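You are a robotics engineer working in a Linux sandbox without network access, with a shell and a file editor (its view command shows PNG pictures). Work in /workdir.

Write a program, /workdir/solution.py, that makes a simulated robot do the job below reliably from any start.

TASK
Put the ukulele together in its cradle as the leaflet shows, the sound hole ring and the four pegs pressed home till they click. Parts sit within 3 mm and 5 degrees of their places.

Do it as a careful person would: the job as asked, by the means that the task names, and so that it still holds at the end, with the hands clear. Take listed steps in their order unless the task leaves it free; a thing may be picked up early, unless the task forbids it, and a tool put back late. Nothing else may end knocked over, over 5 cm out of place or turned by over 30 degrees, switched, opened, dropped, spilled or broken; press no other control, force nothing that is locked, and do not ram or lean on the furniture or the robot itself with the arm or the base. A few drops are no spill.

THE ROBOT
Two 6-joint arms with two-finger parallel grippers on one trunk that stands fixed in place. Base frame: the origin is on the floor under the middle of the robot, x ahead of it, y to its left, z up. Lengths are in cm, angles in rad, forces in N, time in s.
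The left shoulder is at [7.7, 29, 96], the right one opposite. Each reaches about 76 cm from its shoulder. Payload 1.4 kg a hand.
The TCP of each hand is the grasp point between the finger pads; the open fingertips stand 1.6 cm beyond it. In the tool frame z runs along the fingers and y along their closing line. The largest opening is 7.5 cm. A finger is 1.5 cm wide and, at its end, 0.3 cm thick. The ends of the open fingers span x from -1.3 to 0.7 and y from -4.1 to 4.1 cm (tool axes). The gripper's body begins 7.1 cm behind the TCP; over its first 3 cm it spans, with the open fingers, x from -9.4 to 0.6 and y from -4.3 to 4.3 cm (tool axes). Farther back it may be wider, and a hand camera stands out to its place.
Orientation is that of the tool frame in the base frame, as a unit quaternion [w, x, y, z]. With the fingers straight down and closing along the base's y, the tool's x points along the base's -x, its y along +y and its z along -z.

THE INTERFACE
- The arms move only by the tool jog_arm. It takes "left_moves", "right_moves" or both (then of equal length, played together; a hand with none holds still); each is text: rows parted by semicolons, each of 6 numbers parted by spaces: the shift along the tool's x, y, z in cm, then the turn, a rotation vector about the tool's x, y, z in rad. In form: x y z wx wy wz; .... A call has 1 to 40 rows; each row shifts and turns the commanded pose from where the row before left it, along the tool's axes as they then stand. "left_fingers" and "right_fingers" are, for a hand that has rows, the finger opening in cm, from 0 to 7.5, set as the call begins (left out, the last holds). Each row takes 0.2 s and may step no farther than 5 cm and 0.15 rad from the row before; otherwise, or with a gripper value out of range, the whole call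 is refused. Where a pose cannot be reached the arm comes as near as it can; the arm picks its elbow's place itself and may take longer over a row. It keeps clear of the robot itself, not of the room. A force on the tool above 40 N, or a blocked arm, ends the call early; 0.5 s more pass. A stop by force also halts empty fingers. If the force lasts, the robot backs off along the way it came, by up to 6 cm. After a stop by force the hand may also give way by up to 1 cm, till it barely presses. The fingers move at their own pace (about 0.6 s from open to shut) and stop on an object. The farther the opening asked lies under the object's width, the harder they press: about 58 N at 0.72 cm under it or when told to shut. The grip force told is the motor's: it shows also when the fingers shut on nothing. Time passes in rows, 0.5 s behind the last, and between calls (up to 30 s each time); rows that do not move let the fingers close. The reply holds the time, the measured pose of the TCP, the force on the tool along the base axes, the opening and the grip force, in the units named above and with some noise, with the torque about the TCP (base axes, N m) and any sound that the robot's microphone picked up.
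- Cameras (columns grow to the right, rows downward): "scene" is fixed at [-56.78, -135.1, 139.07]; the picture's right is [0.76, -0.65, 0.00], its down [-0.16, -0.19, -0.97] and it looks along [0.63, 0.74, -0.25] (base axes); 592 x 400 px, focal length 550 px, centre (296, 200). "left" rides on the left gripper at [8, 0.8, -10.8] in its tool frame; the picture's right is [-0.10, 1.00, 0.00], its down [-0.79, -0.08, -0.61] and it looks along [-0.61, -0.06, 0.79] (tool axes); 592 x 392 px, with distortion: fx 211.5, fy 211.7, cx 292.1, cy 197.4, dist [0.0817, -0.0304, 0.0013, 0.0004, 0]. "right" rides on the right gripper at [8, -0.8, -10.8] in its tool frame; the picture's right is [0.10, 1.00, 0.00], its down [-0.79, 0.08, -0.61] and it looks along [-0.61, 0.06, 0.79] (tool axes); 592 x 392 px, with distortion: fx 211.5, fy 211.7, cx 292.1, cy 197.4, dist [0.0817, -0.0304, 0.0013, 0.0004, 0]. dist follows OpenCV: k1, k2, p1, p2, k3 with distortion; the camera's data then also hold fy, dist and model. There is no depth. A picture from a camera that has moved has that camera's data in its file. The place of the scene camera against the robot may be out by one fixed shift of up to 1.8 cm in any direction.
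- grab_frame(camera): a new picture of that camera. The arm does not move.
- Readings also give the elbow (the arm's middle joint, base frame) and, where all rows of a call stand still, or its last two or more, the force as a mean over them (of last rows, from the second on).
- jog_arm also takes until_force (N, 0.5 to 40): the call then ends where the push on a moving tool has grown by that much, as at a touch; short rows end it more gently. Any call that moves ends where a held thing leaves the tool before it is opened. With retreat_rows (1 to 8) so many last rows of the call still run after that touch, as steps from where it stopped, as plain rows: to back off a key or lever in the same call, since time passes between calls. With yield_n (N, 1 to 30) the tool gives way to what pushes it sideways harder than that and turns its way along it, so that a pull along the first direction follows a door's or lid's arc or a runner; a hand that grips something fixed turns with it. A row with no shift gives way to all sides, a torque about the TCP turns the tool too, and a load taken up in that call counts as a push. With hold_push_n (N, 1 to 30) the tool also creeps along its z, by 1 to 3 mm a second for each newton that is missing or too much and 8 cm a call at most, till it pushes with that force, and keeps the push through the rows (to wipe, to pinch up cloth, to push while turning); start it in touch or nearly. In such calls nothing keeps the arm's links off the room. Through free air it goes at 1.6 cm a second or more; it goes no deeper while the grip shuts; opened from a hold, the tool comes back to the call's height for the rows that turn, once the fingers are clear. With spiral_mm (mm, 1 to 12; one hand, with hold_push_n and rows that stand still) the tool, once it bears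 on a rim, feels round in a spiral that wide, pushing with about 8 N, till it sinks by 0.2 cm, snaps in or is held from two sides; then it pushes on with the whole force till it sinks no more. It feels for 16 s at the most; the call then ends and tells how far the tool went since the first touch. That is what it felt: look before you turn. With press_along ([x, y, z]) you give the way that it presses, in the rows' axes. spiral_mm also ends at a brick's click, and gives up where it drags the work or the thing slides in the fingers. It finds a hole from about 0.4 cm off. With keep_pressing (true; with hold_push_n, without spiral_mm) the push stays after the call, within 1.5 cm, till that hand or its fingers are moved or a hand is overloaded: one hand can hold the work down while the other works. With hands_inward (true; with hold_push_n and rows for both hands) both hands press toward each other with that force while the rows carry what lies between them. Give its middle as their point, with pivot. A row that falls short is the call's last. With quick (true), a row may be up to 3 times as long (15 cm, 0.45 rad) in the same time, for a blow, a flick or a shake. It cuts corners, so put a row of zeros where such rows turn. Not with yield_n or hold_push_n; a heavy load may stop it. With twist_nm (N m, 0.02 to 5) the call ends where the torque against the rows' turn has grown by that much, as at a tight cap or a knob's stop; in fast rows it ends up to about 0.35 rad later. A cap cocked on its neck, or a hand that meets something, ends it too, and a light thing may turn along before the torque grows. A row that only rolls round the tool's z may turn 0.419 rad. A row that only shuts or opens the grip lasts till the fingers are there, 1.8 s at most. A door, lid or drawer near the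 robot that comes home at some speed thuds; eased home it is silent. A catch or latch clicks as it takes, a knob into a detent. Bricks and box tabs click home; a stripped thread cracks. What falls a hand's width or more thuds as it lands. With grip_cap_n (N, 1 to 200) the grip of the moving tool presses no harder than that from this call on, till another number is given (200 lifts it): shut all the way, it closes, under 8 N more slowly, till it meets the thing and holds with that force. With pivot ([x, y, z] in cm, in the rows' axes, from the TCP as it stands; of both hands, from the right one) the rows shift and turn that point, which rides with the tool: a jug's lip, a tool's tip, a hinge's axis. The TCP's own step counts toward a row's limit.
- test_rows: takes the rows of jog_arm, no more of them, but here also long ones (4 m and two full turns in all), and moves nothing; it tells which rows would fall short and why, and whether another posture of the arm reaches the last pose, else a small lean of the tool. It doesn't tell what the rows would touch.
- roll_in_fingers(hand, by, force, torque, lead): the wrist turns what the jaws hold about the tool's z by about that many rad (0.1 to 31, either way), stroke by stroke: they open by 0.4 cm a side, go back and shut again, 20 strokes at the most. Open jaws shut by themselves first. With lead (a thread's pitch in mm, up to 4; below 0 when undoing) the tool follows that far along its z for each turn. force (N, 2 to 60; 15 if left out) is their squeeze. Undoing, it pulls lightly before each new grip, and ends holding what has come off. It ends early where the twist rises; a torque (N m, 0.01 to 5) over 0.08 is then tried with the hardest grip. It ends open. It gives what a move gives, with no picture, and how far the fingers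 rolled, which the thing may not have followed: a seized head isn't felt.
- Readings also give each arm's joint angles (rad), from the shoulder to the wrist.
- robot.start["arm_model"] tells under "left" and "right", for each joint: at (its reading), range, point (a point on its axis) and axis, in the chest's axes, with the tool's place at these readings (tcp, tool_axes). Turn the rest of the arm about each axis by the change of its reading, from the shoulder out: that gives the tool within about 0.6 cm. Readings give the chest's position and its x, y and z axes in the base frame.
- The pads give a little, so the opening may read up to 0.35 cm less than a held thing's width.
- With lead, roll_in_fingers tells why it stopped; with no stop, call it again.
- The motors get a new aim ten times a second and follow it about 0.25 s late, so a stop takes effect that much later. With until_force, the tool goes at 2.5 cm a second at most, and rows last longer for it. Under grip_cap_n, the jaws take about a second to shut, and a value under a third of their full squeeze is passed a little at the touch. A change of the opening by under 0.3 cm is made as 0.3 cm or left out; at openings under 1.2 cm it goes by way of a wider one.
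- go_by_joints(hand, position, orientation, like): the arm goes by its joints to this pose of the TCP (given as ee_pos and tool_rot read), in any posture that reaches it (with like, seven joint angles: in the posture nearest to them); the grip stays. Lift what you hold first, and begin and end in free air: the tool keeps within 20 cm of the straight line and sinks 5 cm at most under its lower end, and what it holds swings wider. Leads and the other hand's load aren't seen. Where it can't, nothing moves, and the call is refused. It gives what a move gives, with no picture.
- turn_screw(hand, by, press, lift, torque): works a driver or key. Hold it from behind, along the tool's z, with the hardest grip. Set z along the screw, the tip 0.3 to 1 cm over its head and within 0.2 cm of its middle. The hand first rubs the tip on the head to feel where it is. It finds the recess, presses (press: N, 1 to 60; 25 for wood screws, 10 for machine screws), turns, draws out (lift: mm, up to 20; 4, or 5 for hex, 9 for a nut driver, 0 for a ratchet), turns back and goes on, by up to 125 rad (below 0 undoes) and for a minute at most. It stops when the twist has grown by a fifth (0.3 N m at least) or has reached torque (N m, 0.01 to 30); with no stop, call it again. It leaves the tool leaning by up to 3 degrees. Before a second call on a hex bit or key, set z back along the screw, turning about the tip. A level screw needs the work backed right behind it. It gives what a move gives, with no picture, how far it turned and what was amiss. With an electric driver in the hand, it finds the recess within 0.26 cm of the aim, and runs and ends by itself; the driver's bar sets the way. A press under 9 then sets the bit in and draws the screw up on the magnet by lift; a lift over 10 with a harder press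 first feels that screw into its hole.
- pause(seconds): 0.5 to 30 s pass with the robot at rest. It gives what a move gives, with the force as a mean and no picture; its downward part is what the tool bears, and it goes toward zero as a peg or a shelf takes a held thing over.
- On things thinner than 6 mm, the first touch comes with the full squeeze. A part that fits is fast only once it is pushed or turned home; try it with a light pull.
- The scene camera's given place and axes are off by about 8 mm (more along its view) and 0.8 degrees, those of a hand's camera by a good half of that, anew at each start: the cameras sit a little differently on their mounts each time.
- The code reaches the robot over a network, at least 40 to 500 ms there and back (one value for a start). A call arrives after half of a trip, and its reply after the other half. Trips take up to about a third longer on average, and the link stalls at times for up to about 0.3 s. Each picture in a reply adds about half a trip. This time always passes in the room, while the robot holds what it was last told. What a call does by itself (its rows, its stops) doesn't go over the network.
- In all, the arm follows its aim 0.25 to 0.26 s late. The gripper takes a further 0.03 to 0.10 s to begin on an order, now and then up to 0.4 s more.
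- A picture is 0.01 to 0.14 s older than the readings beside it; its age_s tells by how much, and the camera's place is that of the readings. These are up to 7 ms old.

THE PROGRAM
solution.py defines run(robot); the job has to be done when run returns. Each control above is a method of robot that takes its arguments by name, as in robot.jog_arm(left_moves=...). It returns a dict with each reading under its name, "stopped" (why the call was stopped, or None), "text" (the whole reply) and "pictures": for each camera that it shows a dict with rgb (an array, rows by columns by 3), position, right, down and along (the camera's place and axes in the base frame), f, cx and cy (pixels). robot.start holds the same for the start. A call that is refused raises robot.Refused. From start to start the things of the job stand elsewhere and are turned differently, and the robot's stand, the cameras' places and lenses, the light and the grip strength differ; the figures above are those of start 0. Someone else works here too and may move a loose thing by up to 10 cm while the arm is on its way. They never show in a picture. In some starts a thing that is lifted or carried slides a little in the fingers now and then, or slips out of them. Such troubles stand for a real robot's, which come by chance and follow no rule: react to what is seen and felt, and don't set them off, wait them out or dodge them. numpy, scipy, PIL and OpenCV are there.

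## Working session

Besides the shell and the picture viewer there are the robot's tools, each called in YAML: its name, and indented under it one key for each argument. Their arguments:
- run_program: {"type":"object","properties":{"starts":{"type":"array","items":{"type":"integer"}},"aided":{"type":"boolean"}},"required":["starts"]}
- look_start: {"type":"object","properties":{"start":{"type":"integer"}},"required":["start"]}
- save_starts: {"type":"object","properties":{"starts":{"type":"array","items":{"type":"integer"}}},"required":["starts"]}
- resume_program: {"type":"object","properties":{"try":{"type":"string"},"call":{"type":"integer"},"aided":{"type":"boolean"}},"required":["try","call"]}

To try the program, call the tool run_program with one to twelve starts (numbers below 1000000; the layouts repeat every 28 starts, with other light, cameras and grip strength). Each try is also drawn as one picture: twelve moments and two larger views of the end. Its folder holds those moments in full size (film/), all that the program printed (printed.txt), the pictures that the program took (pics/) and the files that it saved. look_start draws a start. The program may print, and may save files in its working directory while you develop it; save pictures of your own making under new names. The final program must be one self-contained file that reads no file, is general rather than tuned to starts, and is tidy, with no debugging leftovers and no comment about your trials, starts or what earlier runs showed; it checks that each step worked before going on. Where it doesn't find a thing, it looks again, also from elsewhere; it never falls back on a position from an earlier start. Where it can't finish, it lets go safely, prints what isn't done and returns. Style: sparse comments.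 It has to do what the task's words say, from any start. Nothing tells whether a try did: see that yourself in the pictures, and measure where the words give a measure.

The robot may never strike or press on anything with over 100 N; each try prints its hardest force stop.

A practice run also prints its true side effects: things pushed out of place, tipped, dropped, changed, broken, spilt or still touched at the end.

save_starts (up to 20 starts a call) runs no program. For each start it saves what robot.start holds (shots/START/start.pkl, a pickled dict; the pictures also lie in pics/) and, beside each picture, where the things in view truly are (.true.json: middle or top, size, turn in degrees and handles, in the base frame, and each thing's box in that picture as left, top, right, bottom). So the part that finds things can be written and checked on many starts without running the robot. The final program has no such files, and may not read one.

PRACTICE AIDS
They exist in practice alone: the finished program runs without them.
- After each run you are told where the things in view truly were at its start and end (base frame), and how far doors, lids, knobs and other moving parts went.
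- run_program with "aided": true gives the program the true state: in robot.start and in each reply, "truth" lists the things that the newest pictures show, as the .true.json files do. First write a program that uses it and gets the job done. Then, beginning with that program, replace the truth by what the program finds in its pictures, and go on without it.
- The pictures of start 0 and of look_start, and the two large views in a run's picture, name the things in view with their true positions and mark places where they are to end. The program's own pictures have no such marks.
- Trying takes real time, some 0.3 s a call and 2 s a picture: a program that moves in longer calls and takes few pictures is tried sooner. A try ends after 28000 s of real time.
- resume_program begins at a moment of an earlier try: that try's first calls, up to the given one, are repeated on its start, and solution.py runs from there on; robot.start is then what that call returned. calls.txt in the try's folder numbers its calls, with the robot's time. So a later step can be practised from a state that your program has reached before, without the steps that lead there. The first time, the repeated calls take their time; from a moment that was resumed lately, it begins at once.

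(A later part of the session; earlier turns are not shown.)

```bash
cd /workdir/dev; cat src/i_hands.py
```

```text
# ---------------------------------------------------------------- handling

# Where a part is pressed on, how far the fingers are open for that, and the force.
PRESSES = dict(neck=((0, .7, 0), .6, 12), fretboard=((0, -7, .56), 2, 5), nut=((0, 0, 1.1), 1.5, 3), ring=((0, 0, .32), 4.35, 18),
               bridge=((0, .6, .9), 2, 6), saddle=((0, 0, 1.1), 1.5, 3))
# Places across a peg hole to try.
POKES = ((0, 0), (0, .18), (0, -.18), (.2, .05), (-.2, .05), (.15, .32), (-.15, .32), (.2, -.25), (-.2, -.25))
THREADED, SPANNED, BINDING = 3.55, 3.22, 2.94  # how far from home a peg stays in its hole, fits between the fingers, and needs force
LIGHT, FIRMER, HEAVY = .35, .6, 1.3  # loads for feeling, as the cm by which they would bend the arm
DIPS = dict(ring=8 * DEG, saddle=5 * DEG)
DEEP = 2.6  # a neck that is no farther from home than this would lift the body with it


class Fit:
    """A held part on its way into a seat."""

    def __init__(self, arm, seat, turn):
        self.arm, self.part, self.seat, self.turn = arm, arm.held, seat, turn
        self.tilt, self.pivot = 0 * Z, seat.probes.mean(0)

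    @property
    def probes(self):
        return apply(self.part.T, self.seat.probes)

    def goal(self, short=0., off=0 * Z, twist=0.):
        """The tool's pose with the part so far short of its place, beside it, tilted and twisted."""
        twisted = turned_about(self.pivot, rot(self.tilt + twist * Z))
        return moved(self.seat.T @ twisted @ self.turn @ inv(self.part.T), off - short * self.seat.way)

    def left(self):
        return self.arm.short_of(self.goal(), self.probes, self.seat.way)

    def off(self):
        return (apply(self.arm.T, self.probes) - apply(self.goal(self.left()), self.probes)).mean(0)

    def hover(self, clearance, off=0 * Z, tolerance=.04, tries=8):
        self.arm.settle(self.goal(self.seat.entry + clearance, off), self.probes, self.seat.way, tolerance, tries)

    def advance(self, short, off, **options):
        return self.arm.advance(self.goal(short, off), self.probes, self.seat.way, **options)

    def touch_down(self, height, off):
        """Lowers the part lightly onto what lies about so high over its place."""
        self.hover(.4 + 2 * norm(self.tilt), off, .06)
        self.advance(height + .25 + 2 * norm(self.tilt), off, stride=.2, patience=1.)
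        self.advance(-.3, off, stride=.2, patience=.4, most=.6)
        self.bear()
        return self.left()

    def bear(self, depth=LIGHT):
        self.arm.bear(self.probes.mean(0), depth)

    def wipe(self, way, beyond, most, until=lambda: False, off=0 * Z, steer=.7):
        """Slides the part over what it bears on, till it is caught or so far beyond its place."""
        return self.arm.wipe(self.goal(0, off + beyond * way), self.probes.mean(0), way, LIGHT, most, steer, until)

    def within_reach(self, tilt):
        """As much of a tilt as the arm can give the part."""
        tilted = copy.copy(self)
        for tilted.tilt in (tilt, .7 * tilt, .4 * tilt, 0 * tilt):
            if leeway(self.arm.joints(np.array([tilted.goal(), tilted.goal(self.seat.entry + .7)]))).min() > -.02:
                break
        return tilted.tilt

    def tip(self, tilt, depth=LIGHT):
        """Changes the part's tilt while it bears on its seat."""
        before, turn, self.tilt = self.goal(), norm(tilt - self.tilt), tilt
        self.bear(depth)
        if turn:
            self.arm.follow([before @ step(share * gap(before, self.goal())) for share in np.linspace(0, 1, 2 + int(turn / .025))])
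            self.bear(depth)

    def twist(self, stride, count, until=lambda: False):
        """Turns the part to and fro, by so many strides of so many degrees, under the load that it bears."""
        stops = stride * DEG * np.r_[0:count, count:-count:-1, -count:1]
        for a, b in zip(stops, stops[1:]):
            if until():
                return
            self.arm.follow([self.goal(twist=angle) for angle in np.linspace(a, b, 4)])
            log('  twist', b / DEG, self.left(), self.off(), truth(self.part)) #DEV

    def back_out(self, clearance):
        self.arm.relax()
        self.arm.line(moved(self.arm.T, (self.left() - self.seat.entry - clearance) * self.seat.way), .5)


class Hands(Scene):
    """The moves that touch things."""

    def take_hold(self, arm, T, width, name, on_floor=False):
        way, near = T[:3, 2], moved(T, .3 * on_floor * Z)
        arm.exit = -3.5 * way
        arm.settle(backed(near, 1.6), FINGERTIPS, way, .08)
        if arm.advance(near, FINGERTIPS, way, stride=.45) and arm.short_of(near, FINGERTIPS, way) > .3:
            raise Trouble('the fingers met something beside the %s' % name)
        arm.relax()
        arm.settle(near, FINGERTIPS, 0 * way, .08, 10)
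        if on_floor:
            arm.advance(T, FINGERTIPS, -Z, .4, .15, patience=.5, most=.7)
        arm.grip(0)
        log('gripped', name, width, arm.opening, gap(T, arm.T) * (1, 1, 1, 57, 57, 57)) #DEV
        arm.relax()
        return width - .5 < arm.opening < width + .3

    def pick(self, arm, part, grasp, hole=None):
        grasps = GRASPS[part.name]
        G, span, planned = grasps.approach[grasp], grasps.span[grasp], part.T @ grasps.approach[grasp]
        self.travel(arm, backed(planned, HOVER), opening_for(span, GAP + .4))
        part.loosen(.3, 3)
        view = self.look(arm, part)
        if part.name == 'bridge':
            self.face(part, view)
        if part.name == 'ring':
            part.T = min((part.T @ turn for turn in SYMMETRIES['ring']), key=lambda T: norm(gap(planned, T @ G)[3:]))
        change = gap(planned, part.T @ G)
        if norm(change[:3]) > 1.2 or norm(change[3:]) > 10 * DEG:
            raise Trouble('the %s lies otherwise than planned' % part.name)
        part.tried.append((arm, grasp))
        arm.line(backed(part.T @ G, 2), opening=opening_for(span))
        self.look(arm, part, *[self.neck] * bool(hole))
        if hole:
            part.T = hole.hanging(part)
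        if not self.take_hold(arm, part.T @ G, grasps.width[grasp], part.name, grasps.up[grasp, 2] == 0):
            self.lose(part)
            raise Trouble('the %s was missed' % part.name)
        tip = pose(FINGERTIPS[0])
        slip = gap(tip, inv(arm.T) @ part.T @ G @ tip) * (1, 0, 1, 0, 1, 0)
        part.T, part.riding, part.flat, arm.held = tip @ step(slip) @ inv(grasps.T[grasp] @ tip), True, False, part
        part.cov, part.not_at, part.handled, arm.exit = part.doubt(.04, 1.5), [], True, 3 * Z

    def lift(self, arm):
        arm.retreat(moved(arm.T, 2.8 * Z), .8)
        arm.exit = None
        self.look(arm, arm.held)

    def leave(self, arm):
        """Opens the fingers a little and draws them back."""
        arm.relax()
        T, part, arm.exit = arm.T, arm.held, -3.5 * arm.T[:3, 2]
        arm.grip(min(arm.opening + 1, 7.5))
        if part:
            part.T, part.riding, part.flat, arm.held = T @ part.T, False, False, None
            part.cov = part.doubt(.12, 2.5)
        arm.retreat(backed(arm.T, 2), .6)
        arm.retreat(moved(backed(arm.T, 2), Z), 1.5, max(arm.opening, 4))
        arm.exit = None

    def put_down(self, arm, spot):
        part = arm.held
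        self.travel(arm, moved(spot @ inv(part.T), 2 * Z))
        if part.found:
            self.look(arm, part)
        arm.exit = 3 * Z
        arm.advance(spot @ inv(part.T), FINGERTIPS, -Z, .2, .35, patience=.6)
        early = arm.short_of(spot @ inv(part.T), FINGERTIPS, -Z) > 1.2
        if early and apply(arm.T, FINGERTIPS[0])[2] > 1.5:
            raise Trouble('the %s cannot be put down there' % part.name)
        self.leave(arm)
        if early or part.name == 'peg' and lies_on_side(part):
            self.lose(part)
            self.find(part)
            return
        if part.name != 'peg':
            middle, yaw = apply(spot, part.middle), rotvec(part.T[:3, :3] @ spot[:3, :3].T)[2]
            part.T = moved(turned_about(middle, rot(yaw * Z)) @ spot, (part.place - middle) * (1, 1, 0))
            part.flat, part.cov = part.name != 'neck', part.doubt((.15, .15, .03), (.3, .3, 2.5))
        self.look(arm, part)

    def drag(self, part, arm, T, shift):
        """Draws a part that no grasp reaches over the table, under the shut fingertips."""
        touch = inv(part.T) @ T
        self.travel(arm, backed(T, HOVER), 0)
        for distance in (HOVER, 2.5):
            arm.line(backed(T, distance))
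            part.loosen(.2, 2)
            self.look(arm, part)
            T = pose((part.T @ touch)[:3, 3], T[:3, :3])
        arm.exit = 3 * unit(Z - T[:3, 2])
        arm.settle(moved(T, .8 * Z), FINGERTIPS, -Z, .08)
        arm.advance(T, FINGERTIPS, -Z, .7, .2)
        arm.bear(FINGERTIPS[0], HEAVY)
        arm.follow([moved(arm.T, share * shift) for share in np.linspace(0, 1, 30)])
        log('DRAGGED', gap(T, arm.T), truth(part)) #DEV
        self.withdraw(arm)
        part.T, part.tried, part.handled = moved(part.T, shift), [], True
        self.lose(part)

    def lay_aside(self, arm):
        space, part = self.space(), arm.held
        spots, cost = free_spots(part, space, laid(self.placed(arm)))
        tool = spots @ inv(part.T)
        if not len(cost):
            raise Trouble('there is no room for the %s' % part.name)
        cost = cost + strain(arm, [tool, backed(tool, 4)]).clip(0, 10) + 50 * (leeway(arm.joints(tool)) < 0)
        cost += CRAMPED[space.room(arm, moved(tool, .3 * Z), min(arm.opening + 1, 7.5))].clip(0, 30)
        cost += .03 * norm(tool[:, :3, 3] - arm.T[:3, 3]) + self.random.uniform(0, 1, len(cost))
        self.put_down(arm, spots[cost.argmin()])

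    def insert(self, fit):
        """Brings the held part over its seat and feels it in."""
        arm, part, seat = fit.arm, fit.part, fit.seat
        feel = dict(neck=self.sink_neck, fretboard=self.pin_fretboard, nut=self.slide_nut).get(part.name, self.wipe_in)
        for attempt in range(4):
            if not attempt or part.name == 'fretboard':
                self.travel(arm, fit.goal(seat.entry + 1.5, -5.5 * X * (part.name == 'fretboard')))
                self.look(arm, part, *[self.neck] * (seat.carrier is self.neck))
            if part.name == 'fretboard':
                arm.line(fit.goal(seat.entry + 1.2))
            arm.line(fit.goal(seat.entry + .45))
            fit.hover(.45, tolerance=.1, tries=4)
            self.look(arm, part, *[self.neck] * (part.name == 'nut'))
            arm.exit = (seat.entry + 1) * Z
            done = feel(fit, np.cross(self.random.normal(0, .025 * min(attempt, 4), 3), Z))
            log('insert', part.name, attempt, done, fit.left(), fit.off(), truth(part)) #DEV
            if done:
                return
            fit.back_out(.35)
        raise Trouble('the %s does not go in' % part.name)

    def sink_neck(self, fit, off):
        """Tips the neck so that one corner of its dovetail dips into the socket, and wipes that corner into its place.
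        There the heel may still bear on the rim, so it is drawn back a little."""
        arm, seat, side = fit.arm, fit.seat, self.random.choice((-1, 1))
        corner, entered = unit(side * X + Y), lambda: fit.left() < seat.entry - .6
        fit.tilt = np.array([-2.5, 3 * side, 0]) * DEG
        fit.touch_down(seat.entry, off - .35 * corner)
        for way, beyond, most in (corner, .45, 1.), (-Y, .35, .6):
            fit.wipe(way, beyond, most, entered, steer=0)
            fit.bear(FIRMER)
        fit.twist(1.5, 2, entered)
        for pitch in (-.7, -3, 1.3, -5, -.7):
            if entered() and fit.left() > .15:
                fit.tilt = pitch * DEG * X
                arm.relax()
                arm.line(fit.goal(fit.left(), fit.off()))
                arm.press(fit.goal(), apply(fit.part.T, seat.probes.mean(0) + 2 * Z), seat.way, 3, sway=1.3 * DEG)
        fit.tilt = 0 * Z
        arm.relax()
        return fit.left() < DEEP

    def pin_fretboard(self, fit, off):
        """Dips the narrow end and wipes it along the neck till its hole takes the pin; then swings the wide end onto the other."""
        across, along = fit.seat.T[:3, :2].T
        fit.pivot, fit.tilt = fit.seat.probes[1], 1.5 * DEG * X
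        rim = fit.touch_down(fit.seat.entry, off - .5 * along)
        sunk = lambda depth: fit.left() < rim - depth
        for side, aside in (1, 0), (-1, .1), (1, -.1):
            caught = fit.wipe(side * along, .5, .7, lambda: sunk(.2), off + aside * across)
            log('caught', caught, rim, fit.left(), fit.off(), truth(fit.part)) #DEV
            if caught or sunk(.2):
                break
        fit.bear(FIRMER)
        fit.twist(.6, 3, lambda: sunk(.42))
        fit.tip(0 * Z)
        log('wipe', rim, fit.left(), fit.off(), truth(fit.part)) #DEV
        return fit.left() < min(rim, fit.seat.entry) - .2

    def wipe_in(self, fit, off):
        """Sets the part down beside its seat, which tells the rim's height, and wipes it to and fro till it is caught.
        One that goes into a hollow dips its leading edge, and is then levelled under a load that keeps it in."""
        kind, entry = fit.seat.kind, fit.seat.entry
        ahead = fit.seat.T[:3, 0] if kind == 'saddle' else unit(fit.arm.T[:3, 0] * (-1, -1, 0))
        dip = lambda way: fit.within_reach(DIPS.get(kind, 0) * np.cross(Z, way))
        ahead = max(ahead, -ahead, key=lambda way: norm(dip(way)).round(3))
        rim = min(fit.touch_down(entry, off - .55 * ahead), entry + .22)
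        dropped = lambda: fit.left() < rim - (.13 if kind == 'ring' else .28)
        for k, (side, aside) in enumerate(((1, 0), (-1, .09), (1, -.09))):
            fit.tip(dip(side * ahead))
            until = (lambda: False) if kind in DIPS else dropped
            caught = fit.wipe(side * ahead, .55, 1.1, until, off + aside * np.cross(Z, ahead), .7 * (kind != 'ring'))
            log('caught', caught, fit.left(), fit.off(), truth(fit.part)) #DEV
            if caught or dropped():
                fit.tip(0 * Z, HEAVY if kind in DIPS else FIRMER)
                log('levelled', fit.left(), fit.off(), truth(fit.part)) #DEV
                fit.twist(1.5, 3, lambda: fit.left() < rim - .4)
                fit.bear()
            log('wipe', k, caught, rim, fit.left(), fit.off(), truth(fit.part)) #DEV
            if dropped() or caught and k:
                break
        done, fit.tilt = dropped() and not fit.tilt.any(), 0 * Z
        return done

    def slide_nut(self, fit, _):
        """Wipes the nut over the head to the fretboard's end, and back if need be. It leans, so that its rear edge catches in the groove."""
        arm, way = fit.arm, fit.seat.T[:3, 1]
        fit.tilt = NUT_TILT
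        fit.touch_down(.2, -.45 * way)
        fit.wipe(way, .35, 1.)
        log('against', fit.left(), fit.off(), truth(fit.part)) #DEV
        fit.bear()
        fit.twist(1.5, 1)
        fit.wipe(-way, .2, .5, lambda: fit.left() < .15)
        log('back', fit.left(), fit.off(), truth(fit.part)) #DEV
        arm.relax()
        fit.tilt = 0 * Z
        arm.settle(fit.goal(np.clip(fit.left(), 0, .1), fit.off() * Y / 2), fit.probes, -Z, .15, 4)
        self.look(arm, fit.part, self.neck)
        return fit.left() < .4 and (abs(fit.off()[:2]) < (.6, .22)).all()

    def thread(self, fit):
        """Finds the hole with the peg's tip. Where the tip meets the head, that tells how far it is from the camera."""
        arm, part, seat = fit.arm, fit.part, fit.seat
        self.look(arm, part, self.neck)
        for y, z in POKES:
            fit.hover(1.5, tolerance=.1, tries=4)
            self.look(arm, part, self.neck)
            fit.hover(1.3, y * Y + z * Z, .07)
            arm.exit = -(seat.entry + 1) * seat.way
            fit.advance(seat.entry - 2.2, y * Y + z * Z, patience=.6, most=1.6)
            stopped = fit.left()
            arm.relax()
            recoil = fit.left() - stopped
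            self.look(arm, part, self.neck)
            log('insert peg', y, z, fit.left(), recoil, fit.off(), seat.misfit(self.placed(arm)), truth(part)) #DEV
            if fit.left() < THREADED and seat.holds(self.placed(arm)):
                return
            ray, short = unit(part.T[:3, 3] - arm.mount[:3, 3]), fit.left() - recoil - seat.entry
            if ray @ part.T[:3, 0] > .5 and abs(short) < .8:
                part.T = moved(part.T, (short - np.clip(short, -.25, .12)) * ray / (ray @ part.T[:3, 0]))
            fit.back_out(1.5)
        raise Trouble('the peg does not go in')

    def start_peg(self, fit, started):
        """Brings the held peg to where it begins to bind; from any deeper it would spring out when let go.
        If it sticks before that, its tip circles in the hole."""
        arm, part, seat = fit.arm, fit.part, fit.seat
        if not started:
            self.travel(arm, fit.goal(seat.entry + 2))
            self.thread(fit)
        arm.exit = None
        for sway in (0, 1.5, 2.5, 3.5):
            if abs(fit.left() - BINDING) < .14 or fit.left() < BINDING - .5:
                return
            if sway and fit.left() > BINDING:
                arm.line(fit.goal(fit.left(), fit.off() * Y))
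                arm.press(fit.goal(1.8, fit.off() * Y), apply(part.T, -6.3 * X), seat.way, 2.6, 0, .5, sway * DEG)
                arm.relax()
                self.look(arm, part, self.neck)
            arm.settle(fit.goal(BINDING, fit.off() * Y), fit.probes, 0 * Z, .08, 4)
            self.look(arm, part, self.neck)
            log('wobble', sway, fit.left(), fit.off(), truth(part)) #DEV

    def plan_squeeze(self, part, seat, span):
        holds = list(itertools.product((1, -1), np.arange(-45, 46, 7.5), (0, .3, -.3)))
        span = min(span, 6.7)
        poses, tilted = (np.array([seat.T @ vice(*hold, span, *sizes) for hold in holds]) for sizes in ((0, span + .8), (.8, 7.5, 1.25)))
        space, options = self.space(part), []
        for arm in self.arms:
            cost = strain(arm, [poses, moved(poses, 1.3 * Z)], [(space, poses, span + .8)])
            cost += 12 * np.maximum(.15 - leeway(arm.joints(tilted)), 0)
            cost += [((abs(lean) - 20) / 30) ** 2 + 2 * abs(aside) for _, lean, aside in holds] + self.random.uniform(0, .3, len(holds))
            options.append((cost.min(), arm, holds[cost.argmin()]))
        cost, arm, hold = min(options, key=lambda option: option[0])
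        log('SQUEEZE', cost, arm.name, np.array(hold), span) #DEV
        if np.isinf(cost):
            raise Trouble('the peg cannot be pressed home')
        return arm, hold

    def squeeze_peg(self, part, seat):
        """Presses a started peg home between the fingers: first one goes behind its button, then the other into the slot of the head."""
        measure = lambda: BUTTON_TO_SLOT - seat.misfit(part)[0]
        arm, hold = self.plan_squeeze(part, seat, measure())
        tool, opening = lambda *sizes: seat.T @ vice(*hold, *sizes), min(measure() + .8, 7.5)
        self.travel(arm, backed(tool(measure(), .5, opening, 0), 3.5), opening)
        self.look(arm, part, self.neck)
        arm.line(moved(tool(measure(), .5, opening), 1.2 * Z))
        self.look(arm, part, self.neck)
        log('SQUEEZE at', seat.misfit(part), truth(part)) #DEV
        if measure() > BUTTON_TO_SLOT + SPANNED:
            return None
        span, tips = min(measure(), BUTTON_TO_SLOT + BINDING + .02), np.outer((-1, 1), opening / 2 * Y) + FINGERTIPS
        free = (opening - span - .35) / 2
        arm.exit, arm.heard = -3.5 * arm.T[:3, 2], ''
        arm.settle(tool(measure(), .5, opening, 1.25), tips, 0 * Z, .2, 3)
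        arm.settle(tool(span, free, opening, 1.2), tips, 0 * Z, .1, 6)
        for height in (.58, .72, .84):
            T = tool(span, free, opening, height)
            arm.settle(T, tips, 0 * Z, .08)
            log('  squeeze0', height, apply(arm.T, tips) - apply(T, tips), truth(part)) #DEV
            if arm.miss(T, tips, 0 * Z) > .3:
                raise Trouble('the finger does not go into the slot')
            arm.grip(span - .1)
            if arm.opening < 7.16:
                break
            arm.grip(opening)  # the fingers had the peg by its two ends
        closed = lambda width: tool(width, 0, width + .13)
        self.close_in(arm, closed, span)
        seat.felt = arm.clicked()
        log('PEG', seat.felt, truth(part)) #DEV
        part.T = moved(part.T, np.clip(measure() - arm.opening - .1, 0, max(measure() - BUTTON_TO_SLOT, 0)) * seat.way)
        part.T = seat.hanging(part)
        self.leave(arm)
        return arm

    @staticmethod
    def close_in(arm, closed, width):
        """Shuts the fingers step by step till the peg clicks, while the one in the slot keeps its place; rocks where it sticks."""
        stuck = 0
        while not arm.clicked() and stuck < 4 and arm.opening > BUTTON_TO_SLOT - .5:
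            before, onward = arm.opening, np.clip(arm.opening - .3, BUTTON_TO_SLOT, width)
            rocks = [turned_about(FINGERTIPS[0], rot(1.5 * DEG * rot(a * np.pi / 4 * Y) @ X)) for a in range(9 * (stuck > 0))]
            arm.follow([closed(width), *(closed(onward) @ rock for rock in rocks), closed(onward)], before - .5, 2)
            width, stuck = onward, stuck + 1 if arm.opening > before - .1 else 0
            log('  squeeze', arm.opening, arm.force, stuck, gap(closed(arm.opening), arm.T) * (1, 1, 1, 57, 57, 57), truth(Part('peg'))) #DEV

    @staticmethod
    def placed(arm):
        part = copy.copy(arm.held)
        part.T = arm.T @ part.T
        return part

    def touch(self, place, opening):
        """Sets the fingertips of one of the arms on a place; returns the arm and its pose."""
        space, options = self.space(), []
        for arm in self.arms:
            turns = np.array([leaning(a * DEG, lean * DEG) for a in range(0, 360, 10) for lean in (8, 16, 24, 32, 40, 46, 52)])
            poses = np.array([pose(place() - R @ TIP, R) for R in turns])
            cost = strain(arm, [moved(poses, -1.5 * Z), moved(poses, 3 * Z)], [(space, moved(poses, .9 * Z), opening)])
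            outward = unit((place() - shoulder(arm.side) - arm.errors[:3]) * (1, 1, 0))
            cost += 1.5 * (1 + turns[:, 2, 2]) + 2 * (1 + unit(turns[:, :, 0] * (1, 1, 0)) @ outward)
            options.append((cost.min() + .02 * norm(place() - arm.T[:3, 3]), arm, turns[cost.argmin()]))
        cost, arm, R = min(options, key=lambda option: option[0])
        if np.isinf(cost):
            raise Trouble('a place cannot be pressed on')
        log('touch', arm.name, cost, R[:, 2]) #DEV
        self.travel(arm, pose(place() + 2.2 * Z - R @ TIP, R), opening)
        self.look(arm)
        T, arm.exit = pose(place() - R @ TIP, R), 3.5 * Z
        arm.settle(moved(T, .9 * Z), TIP[None], -Z, .08, 4)
        arm.advance(T, TIP[None], -Z, 3, .3, patience=.5)
        return arm, T

    def withdraw(self, arm, opening=None):
        arm.relax()
        if arm.exit is not None:
            shift, arm.exit = arm.exit, None
            arm.retreat(moved(arm.T, shift), opening=opening)

    def press_down(self, part, seat):
        spot, opening, limit = PRESSES[part.name]
        self.arms[0].heard = self.arms[1].heard = ''
        arm, T = self.touch(lambda: apply(part.T, spot), opening)
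        flush = part is self.neck and (apply(arm.T, TIP) - apply(seat.T, spot))[2] < .2
        log('PRESSED', part.name, apply(arm.T, TIP) - apply(seat.T, spot), truth(part)) #DEV
        if not flush and not arm.clicked():
            arm.press(T, TIP, -Z, limit, 3)
        self.withdraw(arm, 5)
        seat.felt = arm.clicked() if seat.kind == 'ring' else flush
        return arm

    def pinch(self, parts, chosen, shift=(0, 0, 0), room=GAP):
        """Grips one of some fitted parts where it sits, by the easiest of the chosen grasps, shifted in the part's axes."""
        grasps, options = GRASPS[parts[0].name], []
        for part, arm in itertools.product(parts, self.arms):
            cost = grasps.cost[chosen] + strain_lying(arm, grasps, chosen, part.T, self.space(part))
            options.append((cost.min(), arm, part, chosen[cost.argmin()]))
        cost, arm, part, k = min(options, key=lambda option: option[0])
        if np.isinf(cost):
            raise Trouble('the %s cannot be reached' % part.name)
        tool = lambda: part.T @ moved(grasps.T[k], shift)
        self.travel(arm, backed(tool(), 3), opening_for(grasps.width[k], room))
        self.look(arm, self.neck)
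        if not self.take_hold(arm, tool(), grasps.width[k], part.name):
            raise Trouble('the %s was missed' % part.name)
        return arm, part

    def centre_nut(self, nut, seat):
        """Pinches the nut together with the neck, which makes their sides flush."""
        nut.move_to(seat.T)
        seat.carrier.riders.append(nut)
        try:
            arm, _ = self.pinch([nut], np.flatnonzero((GRASPS['nut'].up[:, 2] > .6) & (GRASPS['nut'].width > 3)), (0, .35, -.55), 1.9)
        finally:
            seat.carrier.riders.remove(nut)
        self.leave(arm)
        return arm

    def haul(self, shifts):
        """Slides the board along x with both hands, each by its own shift. The world frame goes with the board."""
        space, holds = self.space(), {}
        for arm in self.arms:
            cost, *holds[arm] = plan_haul(arm, shifts, space)
            log('HAUL', arm.name, holds[arm][0], cost, apply(holds[arm][1], TIP), np.arccos(-holds[arm][1][2, 2]) / DEG) #DEV
            if np.isinf(cost):
                raise Trouble('the board cannot be held')
        for arm in self.arms:
            self.park(arm)
        for arm, (_, T, width) in holds.items():
            self.travel(arm, backed(T, 3), opening_for(width), alone=False)
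            self.look(arm)
            if not self.take_hold(arm, T, width, 'board'):
                raise Trouble('the board was missed')
        ends = lambda: np.array([apply(arm.T, TIP) for arm in self.arms]) * (1, 1, 0)
        before, way = ends(), np.sign(sum(shifts)) * X
        whole = {arm: max(shift * way[0], 0) for arm, (shift, _, _) in holds.items()}
        pushes = {arm: arm.pushes(moved(arm.T, whole[arm] * way), TIP, way, 1.2, rise=.4 * (way[0] < 0), swivels=True) for arm in holds}
        left = dict(whole)
        try:
            for arm in self.arms * 40:
                if left[arm] > max(0, (left[arm.partner] - 2) * whole[arm] / (whole[arm.partner] + .1) - .5):
                    force, left[arm] = next(pushes[arm])
                    if force > 20:
                        break
        finally:
            for arm in self.arms:
                arm.relax()
            self.rebase(undoing(before, ends()))
        for arm in self.arms:
            self.leave(arm)
        for arm in self.arms:
            self.look(arm)
            log('HAULED', self.table.T[:2, 3], rotvec(self.table.T[:3, :3])[2] / DEG, arm.errors[:3], truth(self.body)) #DEV

    def rebase(self, M):
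        for arm in self.arms:
            arm.errors = arm.rebased(M)
            arm.unlearn()
        self.table.T, self.views = M @ self.table.T, []
        for part in self.standing():
            if part.floor() == TABLE_Z:
                part.T = M @ part.T
                part.loosen(.5, 2)
            elif part.points[:, 2].min() < -.4:
                self.lose(part)
```

```bash
cd /workdir/dev; cat src/g_space.py
```

```text
# ---------------------------------------------------------------- room to move

CELL, CORNER, GRID = .1, np.array([-45, -80]), (800, 1350)
MARGINS, TRUNK = (.1, .2, .4, .8), (16, 24)
# The leaflet, and the leads that lie on either side of the board: x, y and height.
KEEP_OUT = ((15.5, 19, -46, 9, 4), (19, 30, -46, 9, 25), (-1.2, 30, 29.7, 55, .4), (-1.2, 30, -80, -57.6, .4))


def cells(points):
    i, j = np.moveaxis(((points[..., :2] - CORNER) / CELL).astype(int), -1, 0)
    return np.clip(i, 0, GRID[0] - 1), np.clip(j, 0, GRID[1] - 1)


def stamp(heights, shape, T):
    corners = apply(T, shape.points)
    (i0, i1), (j0, j1) = cells(np.array([corners.min(0) - .3, corners.max(0) + .5]))
    plan = np.stack(np.meshgrid(np.arange(i0, i1), np.arange(j0, j1), indexing='ij'), -1)
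    eye = corners.mean(0) + 300 * Z
    rays = np.c_[(plan.reshape(-1, 2) + .5) * CELL + CORNER - eye[:2], np.full(plan.size // 2, -300.)]
    depth = shape.cast(apply(inv(T), eye), rays @ T[:3, :3])[0].reshape(plan.shape[:2])
    heights[i0:i1, j0:j1] = np.maximum(heights[i0:i1, j0:j1], eye[2] - 300 * depth)


def fill(heights, outline, z):
    cv2.fillConvexPoly(heights, np.int32((outline - CORNER) / CELL)[:, ::-1].copy(), float(z))


def fixed_heights():
    heights = np.full(GRID, TABLE_Z, np.float32)
    fill(heights, rectangle(-22.5, 9.5, -54, 26), 0)
    for name, shape in [*FIXTURES.items(), ('body', SHAPES['body'])]:
        if name not in ('table', 'board'):
            stamp(heights, shape, np.eye(4))
    return heights


def hand_points():
    """Points on the fingertips and on the rest of the hand; the fourth number is the side that they open to."""
    def finger(levels):
        for z, side in itertools.product(levels, (-1, 1)):
            back, thick = (np.interp(z, (-5.5, -1.13, 1.49), values) for values in ((-6.25, -2.84, -.58), (2.56, .73, .26)))
            yield from ((x, side * y, z, side) for x in np.linspace(back, .62, 3 if z > -2 else 4) for y in (0, thick))

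    carriers = [(x, side * 3.3, z, side) for x in (-9, -6, -3, .9) for z in (-6, -9) for side in (-1, 1)]
    palm = [(x, y, z, 0) for x in (-9.4, -4, .9) for y in (-4.7, -1.6, 1.6, 4.7) for z in (-7, -10)]
    camera = [(x, y, z, 0) for x, z in ((4, -11), (7, -10), (9, -9.8), (10.4, -11.4), (10, -13)) for y in (-2, 0, 2)]
    return np.array(list(finger((1.49, .9, .1)))), np.array([*finger((-1.13, -2.5, -4, -5.5)), *carriers, *palm, *camera])


FIXED_HEIGHTS = fixed_heights()
TIPS, HULL = hand_points()


class Space:
    """The heights of all that is in the way, widened by several margins."""

    def __init__(self, placed, table):
        self.heights = FIXED_HEIGHTS.copy()
        for *sides, z in KEEP_OUT:
            fill(self.heights, apply(table, level(rectangle(*sides), 0))[:, :2], z)
        for shape, T in placed:
            stamp(self.heights, shape, T)
        widened = lambda r: cv2.dilate(self.heights, np.ones((2 * round(r / CELL) + 1,) * 2, np.uint8))
        self.fine = [widened(r) - .04 for r in MARGINS]
        self.coarse = [widened(3 * r) + 1.5 * r for r in MARGINS]

    @staticmethod
    def clear(maps, points):
        """How many of the margins each set of points keeps."""
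        where = cells(points)
        return sum((points[..., 2] > m[where]).all(-1) for m in maps)

    def room(self, arm, T, opening, load=np.zeros((0, 3))):
        place = lambda p: p @ np.swapaxes(T[:, :3, :3], 1, 2) + T[:, None, :3, 3]
        opened = lambda p: place(p[:, :3] + np.multiply.outer(opening * np.ones(len(T)) / 2, np.outer(p[:, 3], Y)))
        wrist = place(-TOOL[None])
        ahead = unit((wrist - shoulder(arm.side) - arm.errors[:3]) * (1, 1, 0))
        ahead = unit(np.cross(np.cross(T[:, None, :3, 2], ahead), T[:, None, :3, 2]))
        motors = [wrist + reach * ahead + 4 * d for reach in (0, 6) for d in (-Z, X, -X, Y, -Y)]
        hull = np.concatenate([opened(HULL), *motors], 1)
        at_trunk = (abs(hull[..., :2] - arm.errors[:2]) < TRUNK).all(-1).any(-1)
        return np.minimum(self.clear(self.fine, np.concatenate([opened(TIPS), place(load)], 1)), self.clear(self.coarse, hull)) * ~at_trunk


# ---------------------------------------------------------------- planning

GAP, HOVER = .6, 5.5
FINGERTIPS, TIP = np.array([(0, 0, 1.2)]), np.array([.6, 0, 1.49])
# Fixtures by which a hand can hold the board: the fingertips' place, the width, a cost.
HANDLES = dict(left=[((x, 20.5, .25), 1.6, cost) for x, cost in ((-4.6, .1), (-3.5, 0), (-2.4, .1), (2.8, .3), (4, .3))] + [((-18, 19.5, .2), 1., .8)],
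               right=[((x, -27, z), 2.09, .2 * abs(x)) for x in (-1.5, 0, 1.5) for z in (1.8, 2.6)] + [((-16.5, -33, 1.), 2.04, 0)] +
                     [((x + .5, -45.62, .25), .84, -1.5) for x in PEG_RESTS[:2]])
HAND_LINES = (20, -27)
CRAMPED = np.array([np.inf, 2.2, 1, .3, 0])
Route = collections.namedtuple('Route', 'cost arm grasp target')


def opening_for(width, gap=GAP):
    return np.minimum(width + 2 * gap, 7.5)


def strain(arm, poses, checks=()):
    """Cost of holding each of many stacks of tool poses; infinite out of reach or in collision."""
    slack = np.min([leeway(arm.joints(T)) for T in poses], 0)
    cost = np.where(slack > .02, 14 * np.maximum(.35 - slack, 0) ** 2, np.inf)
    for space, T, opening in checks:
        able = np.isfinite(cost)
        cost[able] += CRAMPED[space.room(arm, T[able], np.broadcast_to(opening, cost.shape)[able])] / len(checks)
    return cost


def strain_lying(arm, grasps, chosen, T, space=None, taking=True):
    """Cost of the chosen grasps on a part that lies at T (one pose or many)."""
    tool = T[..., None, :, :] @ (grasps.approach if taking else grasps.T)[chosen]
    checks = [(space, backed(tool, d), opening_for(grasps.span[chosen])) for d in ((0, 1.2) if space else ())]
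    return strain(arm, [tool, backed(tool, HOVER), moved(tool, 2.5 * Z)], checks)


def strain_seated(arm, seat, space):
    """For each grasp, the least cost of fitting the part with it, and the part's turn in the seat for that."""
    grasps, turns = GRASPS[seat.kind], np.array(SYMMETRIES.get(seat.kind, [np.eye(4)]))
    tool = (seat.T @ turns)[:, None] @ grasps.T
    ends = [moved(tool, -d * seat.way) for d in (dict(ring=.6, peg=.9).get(seat.kind, .28), seat.entry + 1)]
    opening = opening_for(grasps.width, .35)
    leant = (seat.T @ pose(turn=rot(NUT_TILT * (seat.kind == 'nut'))) @ turns)[:, None] @ grasps.T
    cost = strain(arm, [tool, leant, ends[1], backed(ends[0], 3)], [(space, T, opening) for T in ends])
    cost[:, ~grasps.final] = np.inf
    return cost.min(0), turns[cost.argmin(0)]


def free_spots(part, space, turn):
    """Poses in which the part can be put down on the board, and what it costs that they are cramped."""
    points = (part.shape.points - part.middle) @ turn.T
    height = -points[:, 2].min()
    spots = np.array([pose((x, y, height), rot(a * DEG * Z) @ turn) @ pose(-part.middle)
                      for x in np.arange(-19, -8, 2) for y in np.arange(-40, 23, 3) for a in range(0, 360, 30)])
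    points = part.shape.points[::1 + len(points) // 150] @ np.swapaxes(spots[:, :3, :3], 1, 2) + spots[:, None, :3, 3]
    on_board = (abs(points[..., :2] - (-13.75, -14)) < (7.75, 39)).all((1, 2))
    room = space.clear(space.coarse, points + 1.25 * Z) * (space.clear(space.fine, points + .1 * Z) == 4) * on_board
    return spots[room > 0], CRAMPED[room[room > 0]] / 2


def lies_on_side(part):
    return part.name in THIN and abs(part.T[2, 2]) < .6


def laid(part):
    """How a part is turned when it is put down. A peg held on edge is leant, so that it topples when let go."""
    angle = np.sign(part.T[2, 1]) * (60 if part.name == 'peg' else 90) * DEG
    return rot(angle * X) if lies_on_side(part) else RESTING[part.name][0]


def plan(arms, part, seat, space, later=None):
    """The best next move of a part: into its seat, or to a spot on the board from which that is easier.

    With `later`, the arms as they will stand to the board when the part is fitted, it is always to a spot.
    """
    grasps = GRASPS[part.name]
    on_floor = part.points[:, 2].min() < .3
    usable = (grasps.up @ part.T[2, :3] > .6) & (on_floor | (part.T[2, 2] < .97) | (grasps.span == grasps.width))
    if part.name == 'nut' and not on_floor:
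        usable &= grasps.width < 3  # by its ends it would take the fretboard along
    upright = np.flatnonzero(usable)
    take, fit, routes = {}, {}, [Route(np.inf, None, None, None)]
    for arm, fitter in zip(arms, later or arms):
        tried = sum(1.2 * (norm(grasps.approach - grasps.approach[k]).sum(1) < 1.2) for other, k in part.tried if other is arm)
        take[arm] = np.full(len(grasps.T), np.inf)
        take[arm][upright] = (grasps.cost + tried)[upright] + strain_lying(arm, grasps, upright, part.T, space)
        cost, turns = strain_seated(fitter, seat, space)
        k = (take[arm] + cost).argmin()
        routes += [] if later else [Route(take[arm][k] + cost[k], arm, k, (seat, turns[k]))]
        fit[fitter] = cost + grasps.cost + np.where(grasps.up[:, 2] > .6, 0, np.inf)
    best = min(routes, key=lambda route: route.cost)
    if best.cost < 3.5 or seat.holds(part) and (np.isfinite(best.cost) or part.name == 'peg'):
        return best

    def leg(costs, spots, space=None):
        table = np.full((len(spots), len(arms), len(grasps.T)), np.inf)
        for k, (arm, cost) in enumerate(costs.items()):
            chosen = np.argsort(cost)[:60]
            table[:, k, chosen] = cost[chosen] + strain_lying(arm, grasps, chosen, spots, space, False)
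        return table.reshape(len(spots), len(arms) * len(grasps.T))

    ways = [(RESTING[part.name][0], fit)]
    if lies_on_side(part) and part.name == 'peg':
        ways = [(laid(part), fit)]
    elif lies_on_side(part):
        raising = (grasps.up @ part.T[2, :3] > .6) & (grasps.T[:, 2, 2] < -.75) & (grasps.width > 3) & (grasps.span == grasps.width)
        ways.append((laid(part), dict.fromkeys(arms, np.where(raising, 8, np.inf))))
    for turn, onward in ways:
        spots, extra = free_spots(part, space, turn)
        lying = spots @ pose(turn=turn.T) if part.name == 'peg' else spots
        extra = extra + 2.5 + .004 * norm(part.place - spots[:, :3, :3] @ part.middle - spots[:, :3, 3])
        first = np.argsort(extra + leg(take, spots).min(1) + leg(onward, lying).min(1).clip(0, 20))[:80]
        put, total = leg(take, spots[first], space), extra[first] + leg(onward, lying[first], space).min(1).clip(0, 20)
        for spot, costs, rest in zip(spots[first], put, total):
            k, grasp = divmod(costs.argmin(), len(grasps.T))
            routes.append(Route(costs.min() + rest, arms[k], grasp, spot))
    return min(routes, key=lambda route: route.cost)


def plan_drag(arms, part, space):
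    """The arm, its pose with the shut fingertips on a part, and a free shift that draws the part toward the shoulder."""
    top, best = part.place + (part.points[:, 2].max() - part.place[2]) * Z, (np.inf,)
    for arm in arms:
        inward = unit((shoulder(arm.side) + arm.errors[:3] - top) * (1, 1, 0))
        ways = np.array([rot(a * DEG * Z) @ inward for a in (0, 40, -40, 80, -80)])
        swept = part.points + .15 * Z + ways[:, None, None] * np.arange(1, 9)[:, None, None]
        shifts = ways * np.cumprod(space.clear(space.fine, swept) == len(MARGINS), 1).sum(1)[:, None]
        shift, along = shifts[(norm(shifts) + shifts @ inward).argmax()], part.T[:3, 0] * np.sign(part.T[:3, 0] @ inward)
        leans, twists, offs = np.array(list(itertools.product(range(10, 70, 5), range(-90, 91, 15), (-1.4, -.7, 0, .7, 1.4)))).T
        aims = top + np.outer(offs.clip(0), along) - np.outer((-offs).clip(0), unit(shift))  # best behind the part, else on it
        turns = [leaning(np.arctan2(*-inward[1::-1]), lean * DEG) @ rot(twist * DEG * Z) for lean, twist in zip(leans, twists)]
        tips = [TIPS[:, :3] @ R.T for R in turns]
        poses = np.array([pose(aim - p[p[:, 2] < p[:, 2].min() + .12].mean(0), R) for R, aim, p in zip(turns, aims, tips)])
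        for share in (1, .7, .4):
            ends = moved(poses, share * shift)
            costs = leans / 60 + offs - 3 * share + strain(arm, [poses, moved(poses, 1.2 * Z), backed(poses, HOVER), ends], [(space, T, 0) for T in (poses, ends)])
            if share * norm(shift) > 1.5 and costs.min() < best[0]:
                best = costs.min(), arm, poses[costs.argmin()], share * shift
    return best[1:]


def vice(side, lean, aside, span, free, opening, height=.58):
    """The tool's pose, in the axes of a peg's seat, with one fingertip `free` beyond the drooping button and the other
    at a height over the shaft, in the slot of the head. `span` is the distance from the slot's wall to the button's end."""
    low = np.interp(span - BUTTON_TO_SLOT, (2.2, 2.9, 3.4), (.25, .62, 1))
    slope = np.arcsin((height / np.cos(lean * DEG) + low) / opening)
    R = rot(-slope * Y) @ np.array([side * Y, side * X, -Z]).T @ rot(lean * DEG * Y)
    return pose((BUTTON_TO_SLOT - 7.3 - span - free, 0, -low) + R @ (aside, side * opening / 2, -1.55), R)


def undoing(before, after):
    """The level move that takes a pair of points back to where they were."""
    turn = np.cross(unit(after[0] - after[1]), unit(before[0] - before[1]))
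    return pose(before.mean(0), rot(turn)) @ pose(-after.mean(0))


def plan_haul(arm, shifts, space):
    """The best hold on the board for sliding it along x by two shifts: its cost, shift, pose and width."""
    shift_at = np.poly1d(np.polyfit(HAND_LINES, shifts, 1))
    options = [(shift_at(place[1]), pose(place - R @ TIP, R), width, cost) for place, width, cost in HANDLES[arm.name]
               for R in (leaning(0, lean * DEG) for lean in range(10, 50, 5))]
    shifts, poses, widths, costs = map(np.array, zip(*options))
    ends = np.array([moved(T, shift * X) for T, shift in zip(poses, shifts)])
    costs = costs - 6 * poses[:, 2, 2] + strain(arm, [backed(T, d) for T in (poses, ends) for d in (0, 3)],
                                                [(space, T, opening_for(widths)) for T in (poses, backed(poses, 1.2))])
    return [values[costs.argmin()] for values in (costs, shifts, poses, widths)]
```

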